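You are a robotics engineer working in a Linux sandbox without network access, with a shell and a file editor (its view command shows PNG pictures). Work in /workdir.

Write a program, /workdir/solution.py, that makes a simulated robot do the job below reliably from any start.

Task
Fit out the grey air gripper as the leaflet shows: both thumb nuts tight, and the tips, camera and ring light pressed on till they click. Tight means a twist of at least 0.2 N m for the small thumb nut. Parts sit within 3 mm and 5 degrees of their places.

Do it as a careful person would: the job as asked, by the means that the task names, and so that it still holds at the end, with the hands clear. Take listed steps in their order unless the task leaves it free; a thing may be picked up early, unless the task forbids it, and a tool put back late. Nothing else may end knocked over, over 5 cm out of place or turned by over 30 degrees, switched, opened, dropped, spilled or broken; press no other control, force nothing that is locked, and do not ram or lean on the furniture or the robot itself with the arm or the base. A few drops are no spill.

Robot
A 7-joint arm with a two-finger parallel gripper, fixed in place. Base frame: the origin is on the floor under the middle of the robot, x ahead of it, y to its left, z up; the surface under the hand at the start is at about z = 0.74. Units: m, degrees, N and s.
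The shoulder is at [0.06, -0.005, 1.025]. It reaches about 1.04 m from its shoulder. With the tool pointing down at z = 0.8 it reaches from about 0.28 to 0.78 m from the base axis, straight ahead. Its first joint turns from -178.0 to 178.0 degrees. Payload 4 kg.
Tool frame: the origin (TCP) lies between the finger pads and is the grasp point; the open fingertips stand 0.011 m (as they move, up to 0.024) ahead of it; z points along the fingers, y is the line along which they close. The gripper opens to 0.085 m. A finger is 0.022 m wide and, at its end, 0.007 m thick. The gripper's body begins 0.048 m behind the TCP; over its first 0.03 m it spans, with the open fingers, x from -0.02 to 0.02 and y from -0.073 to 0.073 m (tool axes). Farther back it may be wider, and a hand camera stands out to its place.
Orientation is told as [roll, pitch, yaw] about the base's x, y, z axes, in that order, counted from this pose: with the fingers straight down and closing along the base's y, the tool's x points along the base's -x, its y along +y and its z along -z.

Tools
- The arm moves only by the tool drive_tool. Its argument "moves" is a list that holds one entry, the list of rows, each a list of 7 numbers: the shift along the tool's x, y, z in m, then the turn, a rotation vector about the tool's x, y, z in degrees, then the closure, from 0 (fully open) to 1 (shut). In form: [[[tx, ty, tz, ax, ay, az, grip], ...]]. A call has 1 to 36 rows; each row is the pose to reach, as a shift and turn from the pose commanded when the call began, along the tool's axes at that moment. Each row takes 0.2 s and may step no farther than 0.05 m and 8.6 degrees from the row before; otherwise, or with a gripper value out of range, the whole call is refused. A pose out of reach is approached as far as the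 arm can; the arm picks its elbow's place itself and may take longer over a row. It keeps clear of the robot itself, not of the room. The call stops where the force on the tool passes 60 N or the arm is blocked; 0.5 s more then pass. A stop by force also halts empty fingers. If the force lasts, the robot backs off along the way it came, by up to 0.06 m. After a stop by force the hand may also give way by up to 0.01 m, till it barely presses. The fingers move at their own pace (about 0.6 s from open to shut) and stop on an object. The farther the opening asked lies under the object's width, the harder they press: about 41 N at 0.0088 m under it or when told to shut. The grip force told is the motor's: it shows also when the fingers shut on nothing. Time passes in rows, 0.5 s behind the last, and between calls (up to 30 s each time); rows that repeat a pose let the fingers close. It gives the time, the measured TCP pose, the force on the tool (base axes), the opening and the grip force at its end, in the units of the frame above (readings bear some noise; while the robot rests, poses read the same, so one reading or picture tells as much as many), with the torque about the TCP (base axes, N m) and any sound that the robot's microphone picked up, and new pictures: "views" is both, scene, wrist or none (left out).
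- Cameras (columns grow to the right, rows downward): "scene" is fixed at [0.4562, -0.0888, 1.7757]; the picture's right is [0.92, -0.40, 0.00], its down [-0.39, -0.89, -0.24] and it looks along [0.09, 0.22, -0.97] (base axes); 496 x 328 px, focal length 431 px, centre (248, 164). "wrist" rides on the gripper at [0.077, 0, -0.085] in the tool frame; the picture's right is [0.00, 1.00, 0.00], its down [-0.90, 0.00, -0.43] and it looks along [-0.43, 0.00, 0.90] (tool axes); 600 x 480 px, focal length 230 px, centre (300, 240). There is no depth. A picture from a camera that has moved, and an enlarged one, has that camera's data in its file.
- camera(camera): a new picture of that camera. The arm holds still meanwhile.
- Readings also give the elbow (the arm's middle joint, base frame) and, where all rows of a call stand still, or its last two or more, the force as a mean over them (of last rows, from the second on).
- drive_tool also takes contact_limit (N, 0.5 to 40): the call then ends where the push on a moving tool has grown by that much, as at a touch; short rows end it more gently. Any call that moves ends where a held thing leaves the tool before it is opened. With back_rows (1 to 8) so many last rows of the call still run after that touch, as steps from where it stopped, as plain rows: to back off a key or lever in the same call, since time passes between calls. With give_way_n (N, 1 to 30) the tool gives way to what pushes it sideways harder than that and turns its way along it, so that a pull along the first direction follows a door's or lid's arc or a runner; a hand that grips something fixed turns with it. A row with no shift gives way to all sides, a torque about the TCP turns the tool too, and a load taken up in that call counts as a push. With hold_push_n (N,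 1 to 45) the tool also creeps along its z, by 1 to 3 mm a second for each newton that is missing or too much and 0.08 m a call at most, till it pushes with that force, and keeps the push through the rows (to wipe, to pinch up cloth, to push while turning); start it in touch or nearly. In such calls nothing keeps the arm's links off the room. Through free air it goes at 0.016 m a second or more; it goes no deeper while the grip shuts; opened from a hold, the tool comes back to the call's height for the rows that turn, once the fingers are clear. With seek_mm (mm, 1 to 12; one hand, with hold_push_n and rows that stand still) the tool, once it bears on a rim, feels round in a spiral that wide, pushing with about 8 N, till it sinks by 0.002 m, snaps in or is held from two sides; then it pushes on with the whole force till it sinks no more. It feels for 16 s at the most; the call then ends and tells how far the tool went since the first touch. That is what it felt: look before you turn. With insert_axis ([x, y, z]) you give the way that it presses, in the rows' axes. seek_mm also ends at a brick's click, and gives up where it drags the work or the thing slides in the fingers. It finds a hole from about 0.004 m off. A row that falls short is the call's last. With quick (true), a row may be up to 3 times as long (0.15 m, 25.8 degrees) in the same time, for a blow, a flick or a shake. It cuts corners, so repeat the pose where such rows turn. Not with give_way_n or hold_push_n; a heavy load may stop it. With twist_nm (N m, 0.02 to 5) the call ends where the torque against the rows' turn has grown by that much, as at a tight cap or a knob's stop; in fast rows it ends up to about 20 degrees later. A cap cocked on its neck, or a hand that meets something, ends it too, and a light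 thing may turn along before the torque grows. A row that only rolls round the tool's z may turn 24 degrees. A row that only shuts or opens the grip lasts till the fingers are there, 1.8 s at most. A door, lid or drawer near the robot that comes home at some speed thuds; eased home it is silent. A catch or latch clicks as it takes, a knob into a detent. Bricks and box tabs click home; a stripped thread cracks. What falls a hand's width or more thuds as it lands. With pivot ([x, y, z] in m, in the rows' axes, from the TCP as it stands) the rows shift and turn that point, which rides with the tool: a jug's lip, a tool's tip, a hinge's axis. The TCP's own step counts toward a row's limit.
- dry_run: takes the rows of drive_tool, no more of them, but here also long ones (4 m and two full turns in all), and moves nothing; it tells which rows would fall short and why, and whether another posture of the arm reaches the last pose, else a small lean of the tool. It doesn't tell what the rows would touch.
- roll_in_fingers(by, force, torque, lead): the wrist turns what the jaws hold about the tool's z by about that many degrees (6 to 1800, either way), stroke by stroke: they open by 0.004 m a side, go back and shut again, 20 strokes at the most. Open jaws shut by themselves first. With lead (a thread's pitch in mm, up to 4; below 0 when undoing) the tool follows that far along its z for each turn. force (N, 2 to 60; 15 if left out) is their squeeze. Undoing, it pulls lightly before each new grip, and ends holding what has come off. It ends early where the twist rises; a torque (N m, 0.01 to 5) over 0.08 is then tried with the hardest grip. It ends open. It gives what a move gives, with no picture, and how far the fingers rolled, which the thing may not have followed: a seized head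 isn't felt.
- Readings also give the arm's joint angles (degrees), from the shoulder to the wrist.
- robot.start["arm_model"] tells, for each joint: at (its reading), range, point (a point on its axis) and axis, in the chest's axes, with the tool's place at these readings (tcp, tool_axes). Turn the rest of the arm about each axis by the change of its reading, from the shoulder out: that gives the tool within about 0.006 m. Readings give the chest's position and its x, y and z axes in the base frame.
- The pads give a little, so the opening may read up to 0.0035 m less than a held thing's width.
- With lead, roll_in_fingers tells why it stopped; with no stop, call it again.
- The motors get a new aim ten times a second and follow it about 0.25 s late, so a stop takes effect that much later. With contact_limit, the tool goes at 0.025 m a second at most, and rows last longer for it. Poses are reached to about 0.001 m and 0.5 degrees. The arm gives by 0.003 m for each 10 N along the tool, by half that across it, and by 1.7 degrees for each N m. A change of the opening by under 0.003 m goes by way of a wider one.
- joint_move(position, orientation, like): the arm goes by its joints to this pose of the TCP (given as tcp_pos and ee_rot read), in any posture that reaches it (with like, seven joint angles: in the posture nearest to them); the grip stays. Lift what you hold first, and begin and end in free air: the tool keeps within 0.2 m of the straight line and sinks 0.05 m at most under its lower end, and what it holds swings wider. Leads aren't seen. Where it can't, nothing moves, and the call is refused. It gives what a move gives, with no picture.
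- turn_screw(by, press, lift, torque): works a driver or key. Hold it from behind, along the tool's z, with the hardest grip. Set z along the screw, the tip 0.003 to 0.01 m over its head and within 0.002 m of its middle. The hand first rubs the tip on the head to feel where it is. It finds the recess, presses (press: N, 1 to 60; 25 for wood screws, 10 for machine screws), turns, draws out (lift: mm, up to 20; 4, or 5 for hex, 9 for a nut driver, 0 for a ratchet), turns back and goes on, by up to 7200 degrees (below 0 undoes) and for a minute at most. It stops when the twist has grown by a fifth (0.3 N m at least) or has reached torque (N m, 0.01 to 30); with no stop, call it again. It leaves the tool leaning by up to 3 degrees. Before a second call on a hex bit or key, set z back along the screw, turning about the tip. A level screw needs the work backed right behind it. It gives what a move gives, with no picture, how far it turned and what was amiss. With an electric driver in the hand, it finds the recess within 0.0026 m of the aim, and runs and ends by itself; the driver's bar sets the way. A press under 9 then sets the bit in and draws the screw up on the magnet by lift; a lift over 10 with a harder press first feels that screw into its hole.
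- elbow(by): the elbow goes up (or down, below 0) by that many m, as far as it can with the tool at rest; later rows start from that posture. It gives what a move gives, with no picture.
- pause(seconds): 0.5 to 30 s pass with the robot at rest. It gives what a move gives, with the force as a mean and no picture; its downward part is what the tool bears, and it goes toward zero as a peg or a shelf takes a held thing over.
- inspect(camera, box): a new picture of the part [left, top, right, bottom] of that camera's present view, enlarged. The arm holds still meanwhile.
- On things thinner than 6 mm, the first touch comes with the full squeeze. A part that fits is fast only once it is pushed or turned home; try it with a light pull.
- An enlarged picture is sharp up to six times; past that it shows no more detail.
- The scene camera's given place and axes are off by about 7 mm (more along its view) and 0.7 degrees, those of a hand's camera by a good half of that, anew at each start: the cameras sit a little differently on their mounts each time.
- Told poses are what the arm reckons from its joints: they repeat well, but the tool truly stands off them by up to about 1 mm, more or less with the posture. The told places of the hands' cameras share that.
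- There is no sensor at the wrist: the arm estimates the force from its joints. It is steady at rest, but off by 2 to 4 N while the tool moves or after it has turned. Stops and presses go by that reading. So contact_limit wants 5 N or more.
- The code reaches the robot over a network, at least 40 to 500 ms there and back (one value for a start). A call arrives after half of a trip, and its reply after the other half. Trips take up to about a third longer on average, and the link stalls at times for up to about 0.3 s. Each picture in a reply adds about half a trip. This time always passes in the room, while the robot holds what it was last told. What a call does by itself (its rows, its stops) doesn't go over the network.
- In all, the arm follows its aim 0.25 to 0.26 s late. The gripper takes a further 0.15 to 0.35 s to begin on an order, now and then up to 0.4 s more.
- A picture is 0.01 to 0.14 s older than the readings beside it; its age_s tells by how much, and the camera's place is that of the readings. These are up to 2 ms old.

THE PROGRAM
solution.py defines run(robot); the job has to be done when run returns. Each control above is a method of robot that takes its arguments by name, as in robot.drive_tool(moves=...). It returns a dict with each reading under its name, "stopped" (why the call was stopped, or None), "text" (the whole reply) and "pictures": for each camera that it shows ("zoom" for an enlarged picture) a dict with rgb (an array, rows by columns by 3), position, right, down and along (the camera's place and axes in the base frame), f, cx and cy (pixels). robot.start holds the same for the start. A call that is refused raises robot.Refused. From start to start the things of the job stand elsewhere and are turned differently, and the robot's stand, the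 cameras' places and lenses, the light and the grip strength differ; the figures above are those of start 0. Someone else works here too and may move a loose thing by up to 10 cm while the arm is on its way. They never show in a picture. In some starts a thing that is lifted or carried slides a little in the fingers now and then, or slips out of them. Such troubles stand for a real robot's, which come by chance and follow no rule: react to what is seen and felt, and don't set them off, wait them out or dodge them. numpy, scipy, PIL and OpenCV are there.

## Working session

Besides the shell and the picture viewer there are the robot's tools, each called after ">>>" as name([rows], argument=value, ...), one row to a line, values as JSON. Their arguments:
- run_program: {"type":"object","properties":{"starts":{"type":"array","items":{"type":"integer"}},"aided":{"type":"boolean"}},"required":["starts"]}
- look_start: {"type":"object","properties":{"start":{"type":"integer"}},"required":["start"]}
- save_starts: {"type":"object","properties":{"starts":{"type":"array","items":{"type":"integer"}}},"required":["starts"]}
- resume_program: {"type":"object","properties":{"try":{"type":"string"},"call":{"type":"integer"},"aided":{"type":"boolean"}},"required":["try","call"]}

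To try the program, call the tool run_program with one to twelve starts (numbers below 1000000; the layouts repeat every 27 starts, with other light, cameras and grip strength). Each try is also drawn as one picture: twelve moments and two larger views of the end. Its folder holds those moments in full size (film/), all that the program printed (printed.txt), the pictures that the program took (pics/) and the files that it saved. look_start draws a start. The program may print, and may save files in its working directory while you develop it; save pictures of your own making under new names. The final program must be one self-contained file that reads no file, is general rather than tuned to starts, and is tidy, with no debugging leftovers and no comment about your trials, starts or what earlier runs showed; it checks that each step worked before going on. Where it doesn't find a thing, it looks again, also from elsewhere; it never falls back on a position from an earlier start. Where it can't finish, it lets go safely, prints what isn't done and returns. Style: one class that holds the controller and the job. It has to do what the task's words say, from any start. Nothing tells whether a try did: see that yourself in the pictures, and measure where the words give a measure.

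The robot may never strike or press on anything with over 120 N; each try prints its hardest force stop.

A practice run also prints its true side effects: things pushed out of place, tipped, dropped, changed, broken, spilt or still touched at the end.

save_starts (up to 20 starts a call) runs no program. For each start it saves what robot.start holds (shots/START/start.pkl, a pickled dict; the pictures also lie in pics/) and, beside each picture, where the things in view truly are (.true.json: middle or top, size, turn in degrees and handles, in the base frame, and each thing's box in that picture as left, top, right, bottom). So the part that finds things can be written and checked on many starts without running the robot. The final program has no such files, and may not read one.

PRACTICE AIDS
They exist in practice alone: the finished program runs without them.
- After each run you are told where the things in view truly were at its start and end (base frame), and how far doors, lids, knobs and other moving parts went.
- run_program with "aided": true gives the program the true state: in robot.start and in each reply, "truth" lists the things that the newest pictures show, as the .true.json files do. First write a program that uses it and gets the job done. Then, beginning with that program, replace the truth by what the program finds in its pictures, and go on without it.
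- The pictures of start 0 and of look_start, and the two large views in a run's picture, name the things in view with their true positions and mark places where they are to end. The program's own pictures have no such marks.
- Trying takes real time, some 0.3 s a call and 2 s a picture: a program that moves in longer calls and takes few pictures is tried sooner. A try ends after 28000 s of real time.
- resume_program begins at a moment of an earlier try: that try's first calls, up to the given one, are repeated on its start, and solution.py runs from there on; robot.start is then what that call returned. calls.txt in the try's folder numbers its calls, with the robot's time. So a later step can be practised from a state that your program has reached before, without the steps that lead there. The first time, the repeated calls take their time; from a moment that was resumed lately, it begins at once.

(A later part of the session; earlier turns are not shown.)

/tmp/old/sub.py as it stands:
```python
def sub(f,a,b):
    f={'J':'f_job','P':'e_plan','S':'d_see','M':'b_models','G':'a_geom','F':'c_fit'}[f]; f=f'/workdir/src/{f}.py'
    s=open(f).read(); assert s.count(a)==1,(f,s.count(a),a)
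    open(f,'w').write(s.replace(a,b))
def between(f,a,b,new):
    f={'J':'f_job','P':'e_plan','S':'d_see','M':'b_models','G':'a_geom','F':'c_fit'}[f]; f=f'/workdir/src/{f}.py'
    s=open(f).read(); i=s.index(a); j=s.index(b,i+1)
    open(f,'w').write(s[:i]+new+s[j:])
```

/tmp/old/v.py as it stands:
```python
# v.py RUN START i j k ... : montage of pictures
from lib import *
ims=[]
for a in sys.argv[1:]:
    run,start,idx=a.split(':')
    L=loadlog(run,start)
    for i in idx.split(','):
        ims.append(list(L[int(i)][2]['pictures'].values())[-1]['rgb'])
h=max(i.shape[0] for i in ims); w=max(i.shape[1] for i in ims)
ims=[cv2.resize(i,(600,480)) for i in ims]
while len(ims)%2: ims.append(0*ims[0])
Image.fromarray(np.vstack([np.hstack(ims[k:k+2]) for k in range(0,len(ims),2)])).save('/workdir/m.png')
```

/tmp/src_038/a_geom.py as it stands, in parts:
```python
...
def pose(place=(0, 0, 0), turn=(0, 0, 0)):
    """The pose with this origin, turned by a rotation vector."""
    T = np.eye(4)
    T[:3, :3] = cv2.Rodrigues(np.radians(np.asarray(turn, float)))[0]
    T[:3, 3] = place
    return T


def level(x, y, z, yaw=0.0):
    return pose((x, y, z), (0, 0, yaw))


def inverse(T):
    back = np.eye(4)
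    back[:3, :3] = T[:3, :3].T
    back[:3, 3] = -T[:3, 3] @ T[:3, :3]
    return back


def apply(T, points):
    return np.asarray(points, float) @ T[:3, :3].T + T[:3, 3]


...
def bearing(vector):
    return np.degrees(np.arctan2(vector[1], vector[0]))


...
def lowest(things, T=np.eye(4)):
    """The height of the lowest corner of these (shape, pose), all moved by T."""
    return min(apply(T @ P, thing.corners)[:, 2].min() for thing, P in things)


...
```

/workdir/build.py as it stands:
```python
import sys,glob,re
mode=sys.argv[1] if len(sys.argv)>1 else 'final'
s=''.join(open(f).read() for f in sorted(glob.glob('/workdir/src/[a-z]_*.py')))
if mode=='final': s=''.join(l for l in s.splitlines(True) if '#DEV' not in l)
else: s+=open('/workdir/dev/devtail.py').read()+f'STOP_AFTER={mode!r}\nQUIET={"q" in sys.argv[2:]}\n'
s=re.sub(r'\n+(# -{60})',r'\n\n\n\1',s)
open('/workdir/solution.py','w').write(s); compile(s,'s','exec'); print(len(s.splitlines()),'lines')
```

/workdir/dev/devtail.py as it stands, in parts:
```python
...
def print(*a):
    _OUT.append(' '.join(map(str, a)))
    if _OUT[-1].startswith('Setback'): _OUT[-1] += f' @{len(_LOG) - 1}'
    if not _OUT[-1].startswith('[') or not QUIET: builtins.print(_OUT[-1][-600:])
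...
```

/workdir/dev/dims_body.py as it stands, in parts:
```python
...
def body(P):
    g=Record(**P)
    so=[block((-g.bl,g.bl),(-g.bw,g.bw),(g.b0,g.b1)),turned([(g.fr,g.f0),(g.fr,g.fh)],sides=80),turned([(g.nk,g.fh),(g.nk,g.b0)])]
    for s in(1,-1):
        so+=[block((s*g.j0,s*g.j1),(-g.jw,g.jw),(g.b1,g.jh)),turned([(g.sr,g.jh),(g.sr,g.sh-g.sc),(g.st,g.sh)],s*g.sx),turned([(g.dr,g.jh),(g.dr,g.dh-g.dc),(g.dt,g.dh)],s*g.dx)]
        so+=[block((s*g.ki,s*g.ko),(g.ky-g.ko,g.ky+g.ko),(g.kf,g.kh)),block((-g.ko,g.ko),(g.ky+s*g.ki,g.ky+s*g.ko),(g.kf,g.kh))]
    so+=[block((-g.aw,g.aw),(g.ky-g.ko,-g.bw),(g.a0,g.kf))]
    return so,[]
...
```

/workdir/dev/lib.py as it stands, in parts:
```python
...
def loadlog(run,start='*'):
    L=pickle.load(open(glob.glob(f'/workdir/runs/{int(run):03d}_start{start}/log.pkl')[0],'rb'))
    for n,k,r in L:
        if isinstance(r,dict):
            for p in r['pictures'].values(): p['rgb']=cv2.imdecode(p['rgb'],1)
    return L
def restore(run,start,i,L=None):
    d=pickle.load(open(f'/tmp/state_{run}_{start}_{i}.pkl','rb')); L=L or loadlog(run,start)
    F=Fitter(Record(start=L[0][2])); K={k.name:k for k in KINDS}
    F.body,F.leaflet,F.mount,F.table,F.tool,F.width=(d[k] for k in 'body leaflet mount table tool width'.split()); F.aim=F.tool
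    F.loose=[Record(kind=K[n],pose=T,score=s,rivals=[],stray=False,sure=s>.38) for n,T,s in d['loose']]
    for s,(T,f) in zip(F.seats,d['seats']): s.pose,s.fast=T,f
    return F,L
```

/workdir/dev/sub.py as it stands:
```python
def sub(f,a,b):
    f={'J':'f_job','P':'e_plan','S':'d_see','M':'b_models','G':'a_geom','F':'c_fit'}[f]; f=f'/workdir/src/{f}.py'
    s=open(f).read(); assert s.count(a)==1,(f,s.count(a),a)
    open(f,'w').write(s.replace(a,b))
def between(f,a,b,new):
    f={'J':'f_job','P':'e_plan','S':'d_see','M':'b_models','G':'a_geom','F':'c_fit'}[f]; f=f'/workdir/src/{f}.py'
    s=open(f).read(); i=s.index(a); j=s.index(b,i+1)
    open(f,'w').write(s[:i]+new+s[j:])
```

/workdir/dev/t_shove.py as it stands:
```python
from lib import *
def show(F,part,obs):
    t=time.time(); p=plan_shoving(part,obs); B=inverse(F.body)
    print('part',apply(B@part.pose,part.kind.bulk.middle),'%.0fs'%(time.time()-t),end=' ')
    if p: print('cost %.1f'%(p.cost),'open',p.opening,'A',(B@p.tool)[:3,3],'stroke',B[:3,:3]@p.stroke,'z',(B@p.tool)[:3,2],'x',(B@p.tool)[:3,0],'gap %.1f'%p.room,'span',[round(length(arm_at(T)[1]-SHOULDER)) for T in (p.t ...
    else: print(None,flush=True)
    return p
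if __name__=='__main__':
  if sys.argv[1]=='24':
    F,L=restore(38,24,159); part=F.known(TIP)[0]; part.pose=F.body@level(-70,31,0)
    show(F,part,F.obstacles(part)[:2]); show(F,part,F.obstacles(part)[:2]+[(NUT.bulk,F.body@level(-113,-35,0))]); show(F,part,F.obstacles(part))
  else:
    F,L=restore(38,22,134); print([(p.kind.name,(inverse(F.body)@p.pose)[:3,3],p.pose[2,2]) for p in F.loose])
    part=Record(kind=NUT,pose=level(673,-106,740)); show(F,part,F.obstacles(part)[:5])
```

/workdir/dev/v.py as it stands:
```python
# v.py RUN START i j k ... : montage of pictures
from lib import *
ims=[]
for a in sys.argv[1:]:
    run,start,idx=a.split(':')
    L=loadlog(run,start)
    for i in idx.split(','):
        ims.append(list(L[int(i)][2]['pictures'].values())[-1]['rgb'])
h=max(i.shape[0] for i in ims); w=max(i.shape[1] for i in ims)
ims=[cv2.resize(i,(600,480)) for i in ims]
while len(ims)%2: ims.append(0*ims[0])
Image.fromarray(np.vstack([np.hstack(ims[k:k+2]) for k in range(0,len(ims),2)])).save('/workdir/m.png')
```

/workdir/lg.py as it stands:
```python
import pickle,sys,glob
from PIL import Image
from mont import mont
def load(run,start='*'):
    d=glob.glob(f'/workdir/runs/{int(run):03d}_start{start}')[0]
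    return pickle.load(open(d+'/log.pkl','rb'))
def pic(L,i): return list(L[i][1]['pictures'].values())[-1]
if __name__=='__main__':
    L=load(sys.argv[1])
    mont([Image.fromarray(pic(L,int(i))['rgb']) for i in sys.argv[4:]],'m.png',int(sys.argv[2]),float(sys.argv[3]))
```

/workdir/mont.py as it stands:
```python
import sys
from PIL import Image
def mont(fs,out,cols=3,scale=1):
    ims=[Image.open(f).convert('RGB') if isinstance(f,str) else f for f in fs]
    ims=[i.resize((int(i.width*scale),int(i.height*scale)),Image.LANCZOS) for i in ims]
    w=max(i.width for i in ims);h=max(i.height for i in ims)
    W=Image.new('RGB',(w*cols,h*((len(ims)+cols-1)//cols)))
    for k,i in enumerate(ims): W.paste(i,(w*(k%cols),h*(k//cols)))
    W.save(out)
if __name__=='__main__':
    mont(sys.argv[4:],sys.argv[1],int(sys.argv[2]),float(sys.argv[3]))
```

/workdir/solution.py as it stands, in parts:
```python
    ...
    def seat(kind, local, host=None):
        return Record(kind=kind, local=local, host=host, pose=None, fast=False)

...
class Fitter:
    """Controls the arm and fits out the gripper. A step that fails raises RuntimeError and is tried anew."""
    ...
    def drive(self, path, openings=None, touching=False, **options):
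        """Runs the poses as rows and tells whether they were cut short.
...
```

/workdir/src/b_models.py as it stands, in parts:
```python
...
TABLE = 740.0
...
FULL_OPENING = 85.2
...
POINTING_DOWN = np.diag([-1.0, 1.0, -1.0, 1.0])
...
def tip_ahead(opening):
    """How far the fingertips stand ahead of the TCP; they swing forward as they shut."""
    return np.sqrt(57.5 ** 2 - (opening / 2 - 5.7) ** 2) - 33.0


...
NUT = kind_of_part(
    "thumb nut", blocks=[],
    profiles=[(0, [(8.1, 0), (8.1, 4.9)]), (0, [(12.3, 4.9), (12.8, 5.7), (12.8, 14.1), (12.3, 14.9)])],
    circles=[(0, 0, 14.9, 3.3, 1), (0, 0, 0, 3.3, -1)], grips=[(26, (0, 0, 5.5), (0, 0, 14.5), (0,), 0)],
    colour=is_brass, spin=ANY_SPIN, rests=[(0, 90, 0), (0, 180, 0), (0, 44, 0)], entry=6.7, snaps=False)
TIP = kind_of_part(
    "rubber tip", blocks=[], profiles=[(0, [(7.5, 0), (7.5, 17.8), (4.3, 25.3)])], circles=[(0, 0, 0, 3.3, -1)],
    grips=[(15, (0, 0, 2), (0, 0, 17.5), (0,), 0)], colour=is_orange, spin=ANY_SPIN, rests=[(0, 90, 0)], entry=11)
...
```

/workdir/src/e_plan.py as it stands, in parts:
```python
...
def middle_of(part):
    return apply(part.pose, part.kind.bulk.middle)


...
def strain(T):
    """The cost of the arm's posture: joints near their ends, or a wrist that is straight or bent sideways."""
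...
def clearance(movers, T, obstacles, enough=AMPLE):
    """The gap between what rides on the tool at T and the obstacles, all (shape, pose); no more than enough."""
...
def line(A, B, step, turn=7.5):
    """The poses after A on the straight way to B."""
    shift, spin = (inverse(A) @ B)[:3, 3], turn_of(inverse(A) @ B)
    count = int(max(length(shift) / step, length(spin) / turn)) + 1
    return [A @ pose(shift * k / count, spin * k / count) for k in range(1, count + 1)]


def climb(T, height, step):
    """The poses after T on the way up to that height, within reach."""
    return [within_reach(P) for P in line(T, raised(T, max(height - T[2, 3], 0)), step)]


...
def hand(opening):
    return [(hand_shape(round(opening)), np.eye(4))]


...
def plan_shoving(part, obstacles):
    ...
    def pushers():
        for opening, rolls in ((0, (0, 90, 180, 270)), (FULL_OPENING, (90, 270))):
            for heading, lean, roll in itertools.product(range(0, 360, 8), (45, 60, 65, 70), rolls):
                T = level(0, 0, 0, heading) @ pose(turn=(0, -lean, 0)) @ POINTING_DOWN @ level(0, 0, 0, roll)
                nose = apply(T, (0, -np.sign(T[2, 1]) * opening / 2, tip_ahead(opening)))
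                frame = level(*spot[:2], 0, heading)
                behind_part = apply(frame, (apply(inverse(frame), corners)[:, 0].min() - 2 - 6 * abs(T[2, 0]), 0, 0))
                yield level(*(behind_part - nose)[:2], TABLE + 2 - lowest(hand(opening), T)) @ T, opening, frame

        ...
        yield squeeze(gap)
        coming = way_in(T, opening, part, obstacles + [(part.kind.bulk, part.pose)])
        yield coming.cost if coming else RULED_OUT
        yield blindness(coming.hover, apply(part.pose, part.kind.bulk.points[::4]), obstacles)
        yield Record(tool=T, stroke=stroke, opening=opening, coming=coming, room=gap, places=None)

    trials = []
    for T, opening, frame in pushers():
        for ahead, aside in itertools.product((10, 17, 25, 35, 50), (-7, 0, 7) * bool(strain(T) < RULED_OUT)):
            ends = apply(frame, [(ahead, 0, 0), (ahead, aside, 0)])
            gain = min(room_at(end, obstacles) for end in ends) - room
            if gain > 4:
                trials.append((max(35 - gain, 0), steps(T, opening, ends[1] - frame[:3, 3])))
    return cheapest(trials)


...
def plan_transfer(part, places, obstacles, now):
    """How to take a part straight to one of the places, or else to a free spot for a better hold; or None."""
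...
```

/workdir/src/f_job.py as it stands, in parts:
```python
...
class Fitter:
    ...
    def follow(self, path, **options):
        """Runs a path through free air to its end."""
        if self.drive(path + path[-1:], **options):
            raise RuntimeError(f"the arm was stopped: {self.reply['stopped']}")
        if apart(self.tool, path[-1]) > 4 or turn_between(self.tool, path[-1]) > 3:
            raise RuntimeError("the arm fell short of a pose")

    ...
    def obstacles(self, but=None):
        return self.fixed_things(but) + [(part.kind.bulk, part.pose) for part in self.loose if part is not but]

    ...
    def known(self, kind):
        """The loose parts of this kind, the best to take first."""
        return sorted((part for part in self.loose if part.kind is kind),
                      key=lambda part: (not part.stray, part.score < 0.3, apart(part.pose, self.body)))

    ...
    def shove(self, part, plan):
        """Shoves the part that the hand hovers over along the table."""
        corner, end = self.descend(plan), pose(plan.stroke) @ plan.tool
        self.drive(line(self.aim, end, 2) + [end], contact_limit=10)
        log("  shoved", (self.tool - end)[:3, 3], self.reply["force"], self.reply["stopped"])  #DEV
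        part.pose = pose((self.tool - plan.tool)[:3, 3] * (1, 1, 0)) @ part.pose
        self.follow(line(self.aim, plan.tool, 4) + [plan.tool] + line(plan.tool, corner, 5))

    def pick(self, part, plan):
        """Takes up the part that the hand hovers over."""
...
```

```bash
cd /workdir/dev; python - <<'E'
from lib import *
L=loadlog(40,51)
for i in range(22,31):
    n,k,r=L[i]
    if 'tcp_pos' in r: print(i,n,r['tcp_pos'],r['grip_width'],r['gripper_force'],r['force'],r['stopped'],r['joint angles'])
E
python v.py 40:51:20,21,34,35
```

```text
22 drive_tool [0.2489, -0.6667, 0.8123] 0.0851 0.2 [2.5, -0.9, -0.5] None [-49.3, 83.6, 2.8, 35.5, 64.3, 89.4, -30.8]
23 drive_tool [0.2253, -0.6801, 0.7985] 0.0851 0.1 [-1.5, 1.7, 1.2] None [-51.3, 84.2, 3.6, 36.8, 64.6, 86.5, -31.7]
24 drive_tool [0.2123, -0.6937, 0.798] 0.0851 0.0 [0.3, -2.1, 1.3] None [-52.7, 85.0, 4.1, 35.0, 64.8, 85.6, -30.2]
25 drive_tool [0.2493, -0.6663, 0.8118] 0.0851 0.0 [0.2, -0.2, 0.2] None [-49.0, 83.6, 3.8, 35.6, 63.2, 89.0, -30.7]
26 drive_tool [0.2542, -0.6655, 0.8172] 0.0329 36.2 [4.6, 1.9, 7.7] None [-48.8, 82.7, 3.5, 35.9, 62.9, 88.9, -31.4]
27 drive_tool [0.2568, -0.6645, 0.8281] 0.022 0.7 [1.7, -0.9, -1.0] stopped in row 4: the held thing left the tool; the commanded pose is now the measured one [-48.5, 81.2, 3.9, 37.0, 62.3, 88.7, -30.1]
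28 drive_tool [0.2567, -0.6648, 0.8294] 0.022 0.4 [-0.2, -0.5, -1.4] None [-48.5, 81.0, 3.8, 37.0, 62.2, 88.7, -30.0]
29 drive_tool [0.2567, -0.6648, 0.8286] 0.0279 0.1 [0.4, -0.5, -0.2] None [-48.5, 81.1, 3.9, 37.0, 62.2, 88.7, -30.0]
30 drive_tool [0.2559, -0.6648, 0.9895] 0.0279 0.0 [1.7, -1.5, -0.2] None [-48.6, 67.6, 3.9, 37.5, 63.0, 94.0, -18.2]
```

View /workdir/m.png

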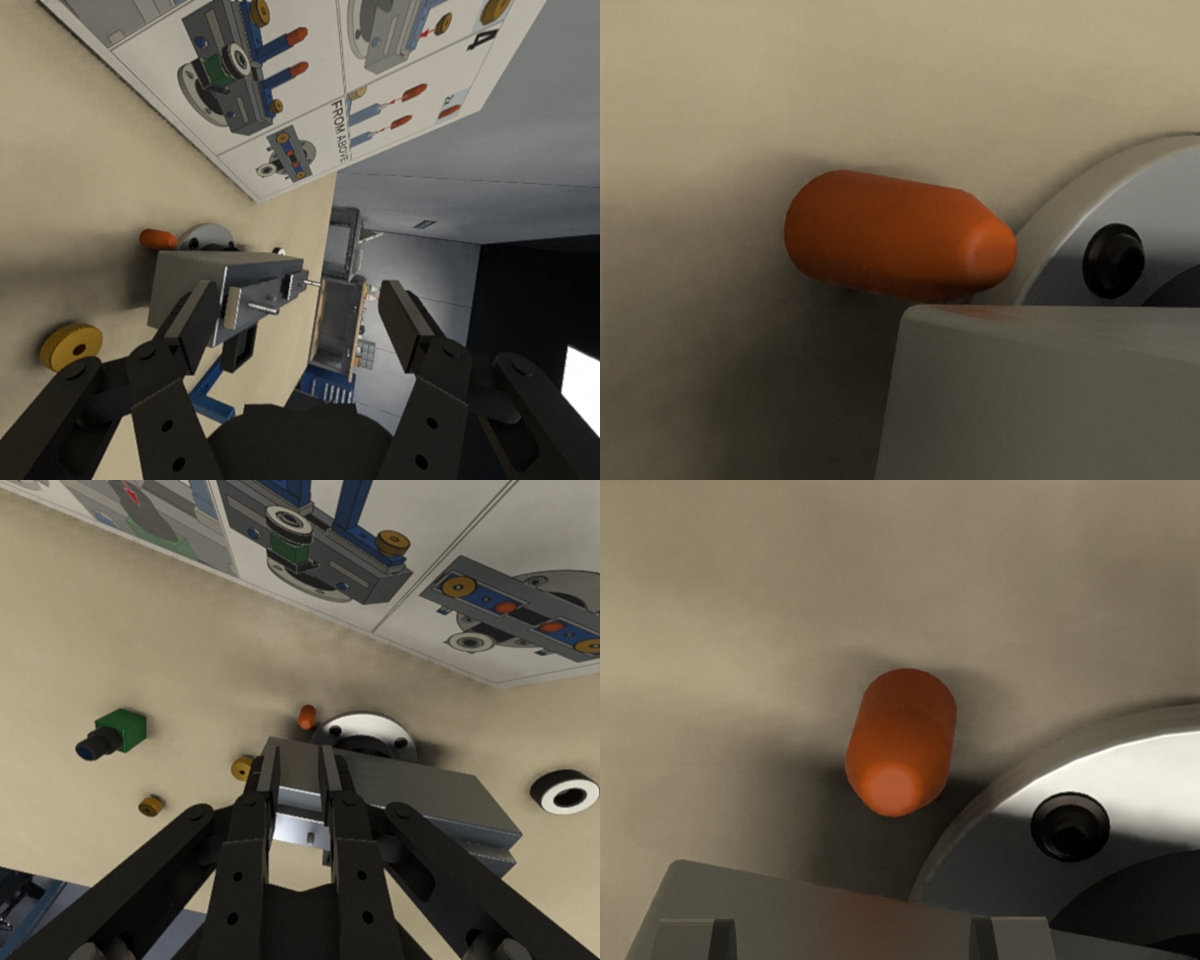

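```bash
cd /workdir/dev && export OMP_NUM_THREADS=1 OPENBLAS_NUM_THREADS=1 && python - <<'E'
from sub import *
sub('J','''        self.follow(line(self.aim, plan.tool, 4) + [plan.tool] + line(plan.tool, corner, 5))
''','''        self.follow(line(self.aim, plan.tool, 4) + [plan.tool] + line(plan.tool, corner, 5))
        self.follow(climb(corner, TABLE + 250, 10))
''')
sub('P','(max(35 - gain, 0), steps','(300 / (gain + 2), steps')
sub('P','range(0, 360, 8), (45, 60, 65, 70)','range(0, 360, 6), (45, 60, 65, 70, 73)')
sub('P','(10, 17, 25, 35, 50), (-7','(12, 17, 22, 28, 36, 50), (-7')
E
cat > t3.py <<'E'
from t_shove import *
F,L=restore(38,24,159); part=F.known(TIP)[0]
obs=F.obstacles(part)[:2]+[(NUT.bulk,F.body@level(-113,-35,0))]
for x,y in eval(sys.argv[1]):
    part.pose=F.body@level(x,y,0)
    show(F,part,obs)
E
python t3.py "[(-70,31),(-70,32),(-57,40)]" & python t3.py "[(-69,30),(-69,33),(-60,20)]"; wait
```

```text
part [-70.    31.    12.65] 16s cost 31.7 open 85.2 A [-74.6   28.37  58.39] stroke [11.29 14.51  0.  ] z [ 0.82  0.47 -0.34] x [-0.5   0.87 -0.  ] gap 4.1 span [687, 692] [24.41 14.1  13.26] strain 0.07354851985782261 [-0.36  0.93  0.09] blind 0.16666666666666666
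part [-69.    30.    12.65] 16s cost 33.4 open 85.2 A [-70.3   29.26  52.99] stroke [11.29 14.51  0.  ] z [ 0.79  0.45 -0.42] x [-0.5   0.87 -0.  ] gap 3.2 span [680, 686] [23.55 13.59 15.68] strain 0.0 [-0.41  0.9   0.15] blind 0.6666666666666666
part [-70.    32.    12.65] 16s cost 31.8 open 85.2 A [-74.6   29.37  58.39] stroke [11.29 14.51  0.  ] z [ 0.82  0.47 -0.34] x [-0.5   0.87 -0.  ] gap 3.9 span [688, 692] [24.41 14.1  13.26] strain 0.10470100953071779 [-0.36  0.93  0.08] blind 0.0
part [-69.    33.    12.65] 16s cost 32.8 open 85.2 A [-73.6   30.37  58.39] stroke [11.29 14.51  0.  ] z [ 0.82  0.47 -0.34] x [-0.5   0.87 -0.  ] gap 3.3 span [688, 693] [24.41 14.1  13.26] strain 0.1118501296037448 [-0.35  0.93  0.09] blind 0.0
part [-57.    40.    12.65] 16s None
part [-60.    20.    12.65] 18s None
```

```bash
cd /workdir/dev && export OMP_NUM_THREADS=1 OPENBLAS_NUM_THREADS=1 && cat > t3.py <<'E'
from t_shove import *
F,L=restore(38,24,159); part=F.known(TIP)[0]
obs=F.obstacles(part)[:2]+[(NUT.bulk,F.body@level(-113,-35,0))]
rng=np.random.default_rng(int(sys.argv[1]))
for k in range(9):
    x,y=rng.uniform(-58.5,-55),rng.uniform(37.5,41)
    part.pose=F.body@level(x,y,0,180+rng.uniform(-8,8))
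    t=time.time(); p=plan_transfer(part,[],obs,F.tool); print('%.1f %.1f transfer %.0fs'%(x,y,time.time()-t),p and ('%.1f room %.1f hold %.1f come %.1f leave %.1f strain %.1f'%(p.cost,p.room,p.hold.cost,p.coming.cost,p.leaving.cost,strain(p.tool)),(inverse(F.body)@p.tool)[:3,2],(inverse(F.body)@p.tool)[:3,0]),flush=True)
E
python t3.py 1 > /tmp/a0 & python t3.py 2 > /tmp/a1; wait; cat /tmp/a0 /tmp/a1
```

```text
-56.7 40.8 transfer 16s ('12.2 room 3.1 hold 2.1 come 1.4 leave 0.9 strain 1.6', array([-0.13, -0.05, -0.99]), array([-0.1 ,  0.99, -0.04]))
-55.2 38.6 transfer 18s ('17.5 room 1.6 hold 2.3 come 1.4 leave 0.4 strain 1.4', array([-0.14, -0.04, -0.99]), array([-0.03,  1.  , -0.04]))
-55.6 38.9 transfer 18s ('19.6 room 1.7 hold 5.1 come 0.9 leave 0.6 strain 1.5', array([-0.13, -0.05, -0.99]), array([-0.05,  1.  , -0.04]))
-58.4 40.1 transfer 22s ('20.2 room 2.0 hold 5.1 come 1.5 leave 2.2 strain 1.7', array([-0.14, -0.06, -0.99]), array([ 0.05,  1.  , -0.07]))
-57.3 40.3 transfer 17s ('14.9 room 2.2 hold 2.3 come 1.6 leave 0.5 strain 1.5', array([-0.13, -0.05, -0.99]), array([-0.1 ,  0.99, -0.04]))
-56.9 38.0 transfer 21s ('22.8 room 1.8 hold 5.2 come 1.3 leave 3.9 strain 1.6', array([-0.13, -0.06, -0.99]), array([ 0.02,  1.  , -0.07]))
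-57.8 38.4 transfer 23s ('23.7 room 1.5 hold 5.0 come 1.0 leave 2.9 strain 1.6', array([-0.14, -0.06, -0.99]), array([-0.  ,  1.  , -0.06]))
-57.5 39.2 transfer 18s ('22.1 room 1.9 hold 5.2 come 1.9 leave 3.3 strain 1.7', array([-0.13, -0.06, -0.99]), array([ 0.07,  1.  , -0.07]))
-55.1 40.0 transfer 22s ('13.7 room 3.2 hold 2.0 come 1.3 leave 2.7 strain 1.7', array([-0.14, -0.06, -0.99]), array([-0.07,  1.  , -0.05]))
-57.6 38.5 transfer 20s ('21.1 room 1.7 hold 5.1 come 0.9 leave 2.2 strain 1.6', array([-0.13, -0.06, -0.99]), array([-0.02,  1.  , -0.06]))
-58.2 39.6 transfer 20s ('24.5 room 1.9 hold 5.0 come 2.5 leave 5.2 strain 1.7', array([-0.13, -0.07, -0.99]), array([ 0.06,  1.  , -0.08]))
-57.8 37.7 transfer 20s ('50.6 room 2.1 hold 3.5 come 1.5 leave 2.1 strain 7.4', array([-0.12, -0.06, -0.99]), array([ 0.  , -1.  ,  0.06]))
-56.2 39.5 transfer 13s ('15.2 room 2.3 hold 2.4 come 1.9 leave 1.0 strain 1.6', array([-0.13, -0.05, -0.99]), array([-0.08,  1.  , -0.04]))
-57.0 39.8 transfer 16s ('16.2 room 2.2 hold 1.8 come 1.6 leave 2.5 strain 1.6', array([-0.13, -0.06, -0.99]), array([-0.09,  0.99, -0.05]))
-56.3 40.9 transfer 18s ('13.4 room 2.6 hold 1.9 come 1.6 leave 1.0 strain 1.6', array([-0.13, -0.05, -0.99]), array([-0.1 ,  0.99, -0.04]))
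-57.1 38.2 transfer 17s ('28.4 room 1.4 hold 5.0 come 2.5 leave 6.0 strain 1.7', array([-0.12, -0.07, -0.99]), array([ 0.02,  1.  , -0.07]))
-56.7 40.6 transfer 18s ('16.7 room 2.1 hold 5.3 come 0.7 leave 0.3 strain 1.4', array([-0.13, -0.03, -0.99]), array([-0.08,  1.  , -0.02]))
-57.4 40.7 transfer 24s ('16.0 room 2.9 hold 2.1 come 2.0 leave 3.5 strain 1.8', array([-0.13, -0.06, -0.99]), array([-0.12,  0.99, -0.05]))
```

```bash
cd /workdir/dev && export OMP_NUM_THREADS=1 OPENBLAS_NUM_THREADS=1 && cat > t3.py <<'E'
from t_shove import *
F,L=restore(38,24,159); part=F.known(TIP)[0]
obs=F.obstacles(part)[:2]+[(NUT.bulk,F.body@level(-113,-35,0))]
part.pose=F.body@level(-69.7,32,0); spot=middle_of(part); opening=FULL_OPENING; yaw=bearing(F.body[:,0])
for h in (18,24,30,36,42):
  for lean in (65,70,73,77):
    for roll in (90,270):
        heading=h+yaw
        T = level(0, 0, 0, heading) @ pose(turn=(0, -lean, 0)) @ POINTING_DOWN @ level(0, 0, 0, roll)
        nose = apply(T, (0, -np.sign(T[2, 1]) * opening / 2, tip_ahead(opening))); frame = level(*spot[:2], 0, heading)
        b = apply(frame, (-7.5 - 2 - 6 * abs(T[2, 0]), 0, 0))
        T=level(*(b - nose)[:2], TABLE + 2 - lowest(hand(opening), T)) @ T
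        if (inverse(F.body)@T)[1,0]<0: continue
        print(h,lean,'strain %.0f'%strain(T),'nose z %.1f'%(T[2,3]+nose[2]-TABLE),[[round(clearance(hand(opening),pose(frame[:3,:3]@(a,s,0))@T,obs),1) for a in (0,17,22,28,36)] for s in (7,)])
E
python t3.py | sed 's/np.float64//g'
```

```text
18 65 strain 164 nose z 9.7 [[6.0, (4.2), (3.2), (0.1), (-5.9)]]
18 70 strain 237 nose z 14.6 [[6.0, (5.0), (3.3), (0.7), (-5.0)]]
18 73 strain 281 nose z 17.6 [[6.0, (3.5), (2.5), (0.7), (-4.7)]]
18 77 strain 445 nose z 21.6 [[(5.2), (2.3), (1.2), (-0.1), (-4.7)]]
24 65 strain 1 nose z 9.7 [[6.0, (4.0), (2.8), (-1.3), (-6.3)]]
24 70 strain 1 nose z 14.6 [[6.0, (4.5), (2.5), (-0.9), (-5.4)]]
24 73 strain 1 nose z 17.6 [[6.0, (3.5), (2.0), (-0.9), (-5.2)]]
24 77 strain 2 nose z 21.6 [[(5.0), (1.9), (0.8), (-0.9), (-5.1)]]
30 65 strain 0 nose z 9.7 [[6.0, (3.2), (0.4), (-3.1), (-6.8)]]
30 70 strain 0 nose z 14.6 [[6.0, (3.6), (1.0), (-2.6), (-7.0)]]
30 73 strain 0 nose z 17.6 [[6.0, (3.1), (0.7), (-2.2), (-6.5)]]
30 77 strain 183 nose z 21.6 [[(5.0), (1.5), (0.7), (-2.3), (-6.8)]]
36 65 strain 0 nose z 9.7 [[(5.4), (1.7), (-1.3), (-4.4), (-10.5)]]
36 70 strain 152 nose z 14.6 [[6.0, (1.7), (-0.2), (-3.1), (-7.0)]]
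36 73 strain 245 nose z 17.6 [[6.0, (2.1), (0.0), (-3.5), (-7.7)]]
36 77 strain 366 nose z 21.6 [[(4.6), (1.3), (-0.5), (-3.5), (-7.2)]]
42 65 strain 241 nose z 9.7 [[(1.0), (-0.7), (-2.6), (-6.8), (-10.8)]]
42 70 strain 398 nose z 14.6 [[(1.0), (0.4), (-2.6), (-5.6), (-9.3)]]
42 73 strain 487 nose z 17.6 [[(1.0), (0.4), (-2.6), (-5.5), (-8.3)]]
42 77 strain 600 nose z 21.6 [[(1.0), (-0.5), (-2.6), (-5.4), (-8.5)]]
```

```bash
cd /workdir/dev && python - <<'E'
from sub import *
sub('P','(45, 60, 65, 70, 73)','(45, 60, 65, 70)')
E
cat > x_drop.py <<'E'

# ---- dev: drops on purpose, somewhere on the way
MAX_CALLS = 900
SETBACKS_ALLOWED = 18
_travel, _follow = Fitter.travel, Fitter.follow
_count = {}
def _dropping_travel(self, T):
    key = (self.held and self.held.kind.name, sum(seat.fast for seat in self.seats))
    rng = np.random.default_rng(int(self.reply['time'] * 1000))
    if not self.held or key in _count or _count.setdefault(key, rng.random()) > SHARE.get(key[0], 0.45):
        return _travel(self, T)
    kind, path = self.held.kind, []
    self.follow = path.extend
    _travel(self, T)
    del self.follow
    k = int(len(path) * rng.random() ** 0.7)
    path = (path + path[-1:] * 6)[:k + 6]
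    self.held = None
    self.drive(path, [0] * k + [self.width + 3] * 6, views='wrist')
    self.drive([self.aim] * 3, [0] * 3, views='both')
    print('LANDED', np.round(apply(inverse(self.body), path[k + 1][:3, 3])).tolist(), [(np.round(apply(inverse(self.body), 1000 * np.array(t['centre']))).tolist(), t['tilt']) for t in self.reply['truth'] if kind.name in t['name']])
    raise RuntimeError('TEST DROP ' + kind.name)
Fitter.travel = _dropping_travel
SHARE = {'thumb nut': 1}
E
cd .. && python build.py full q && cat dev/x_drop.py >> solution.py; cat dev/devtail.py | head -70
```

```text
1921 lines


# ---- dev only
import pickle, traceback, time as _time
np.set_printoptions(precision=2, suppress=True, linewidth=200)
_LOG = []
MAX_CALLS = 750
import builtins
_OUT = []
def print(*a):
    _OUT.append(' '.join(map(str, a)))
    if _OUT[-1].startswith('Setback'): _OUT[-1] += f' @{len(_LOG) - 1}'
    if not _OUT[-1].startswith('[') or not QUIET: builtins.print(_OUT[-1][-600:])
def log(*a):
    t = next((r.get('time') for _, _, r in reversed(_LOG) if isinstance(r, dict) and 'time' in r), 0)
    print(f"[{sum(isinstance(r, dict) for _, _, r in _LOG) - 1} {t:.0f}s]", *[f"{x:.2f}" if isinstance(x, (float, np.floating)) else x for x in a])
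def _pack(r):
    r = dict(r)
    r['pictures'] = {k: {**p, 'rgb': cv2.imencode('.png', np.ascontiguousarray(p['rgb']))[1]} for k, p in (r.get('pictures') or {}).items()}
    return r
class _Proxy:
    def __init__(s, r):
        s.r = r; s.start = r.start; s.Refused = r.Refused; _LOG.append(('start', {}, _pack(r.start)))
    def __getattr__(s, n):
        def f(**k):
            if len(_LOG) > MAX_CALLS or _time.process_time() > 900: raise Exception('dev limit')
            try:
                r = getattr(s.r, n)(**k)
            except s.Refused as e:
                _LOG.append((n, k, str(e))); raise
            _LOG.append((n, k, _pack(r)))
            extra = [l[:140] for l in r['text'].split('\n') if l.startswith(('heard', 'out of', 'stopped', 'row')) and 'as much as was asked' not in l and 'snap' not in l and 'rose to' not in l]
            if extra: log('   !', extra)
            return r
        return f
def run(robot):
    try:
        Fitter(_Proxy(robot)).work()
    except Exception:
        print(traceback.format_exc())
    pickle.dump(_LOG, open('log.pkl', 'wb'))
    open('out.txt', 'w').write('\n'.join(_OUT) + '\n')
```

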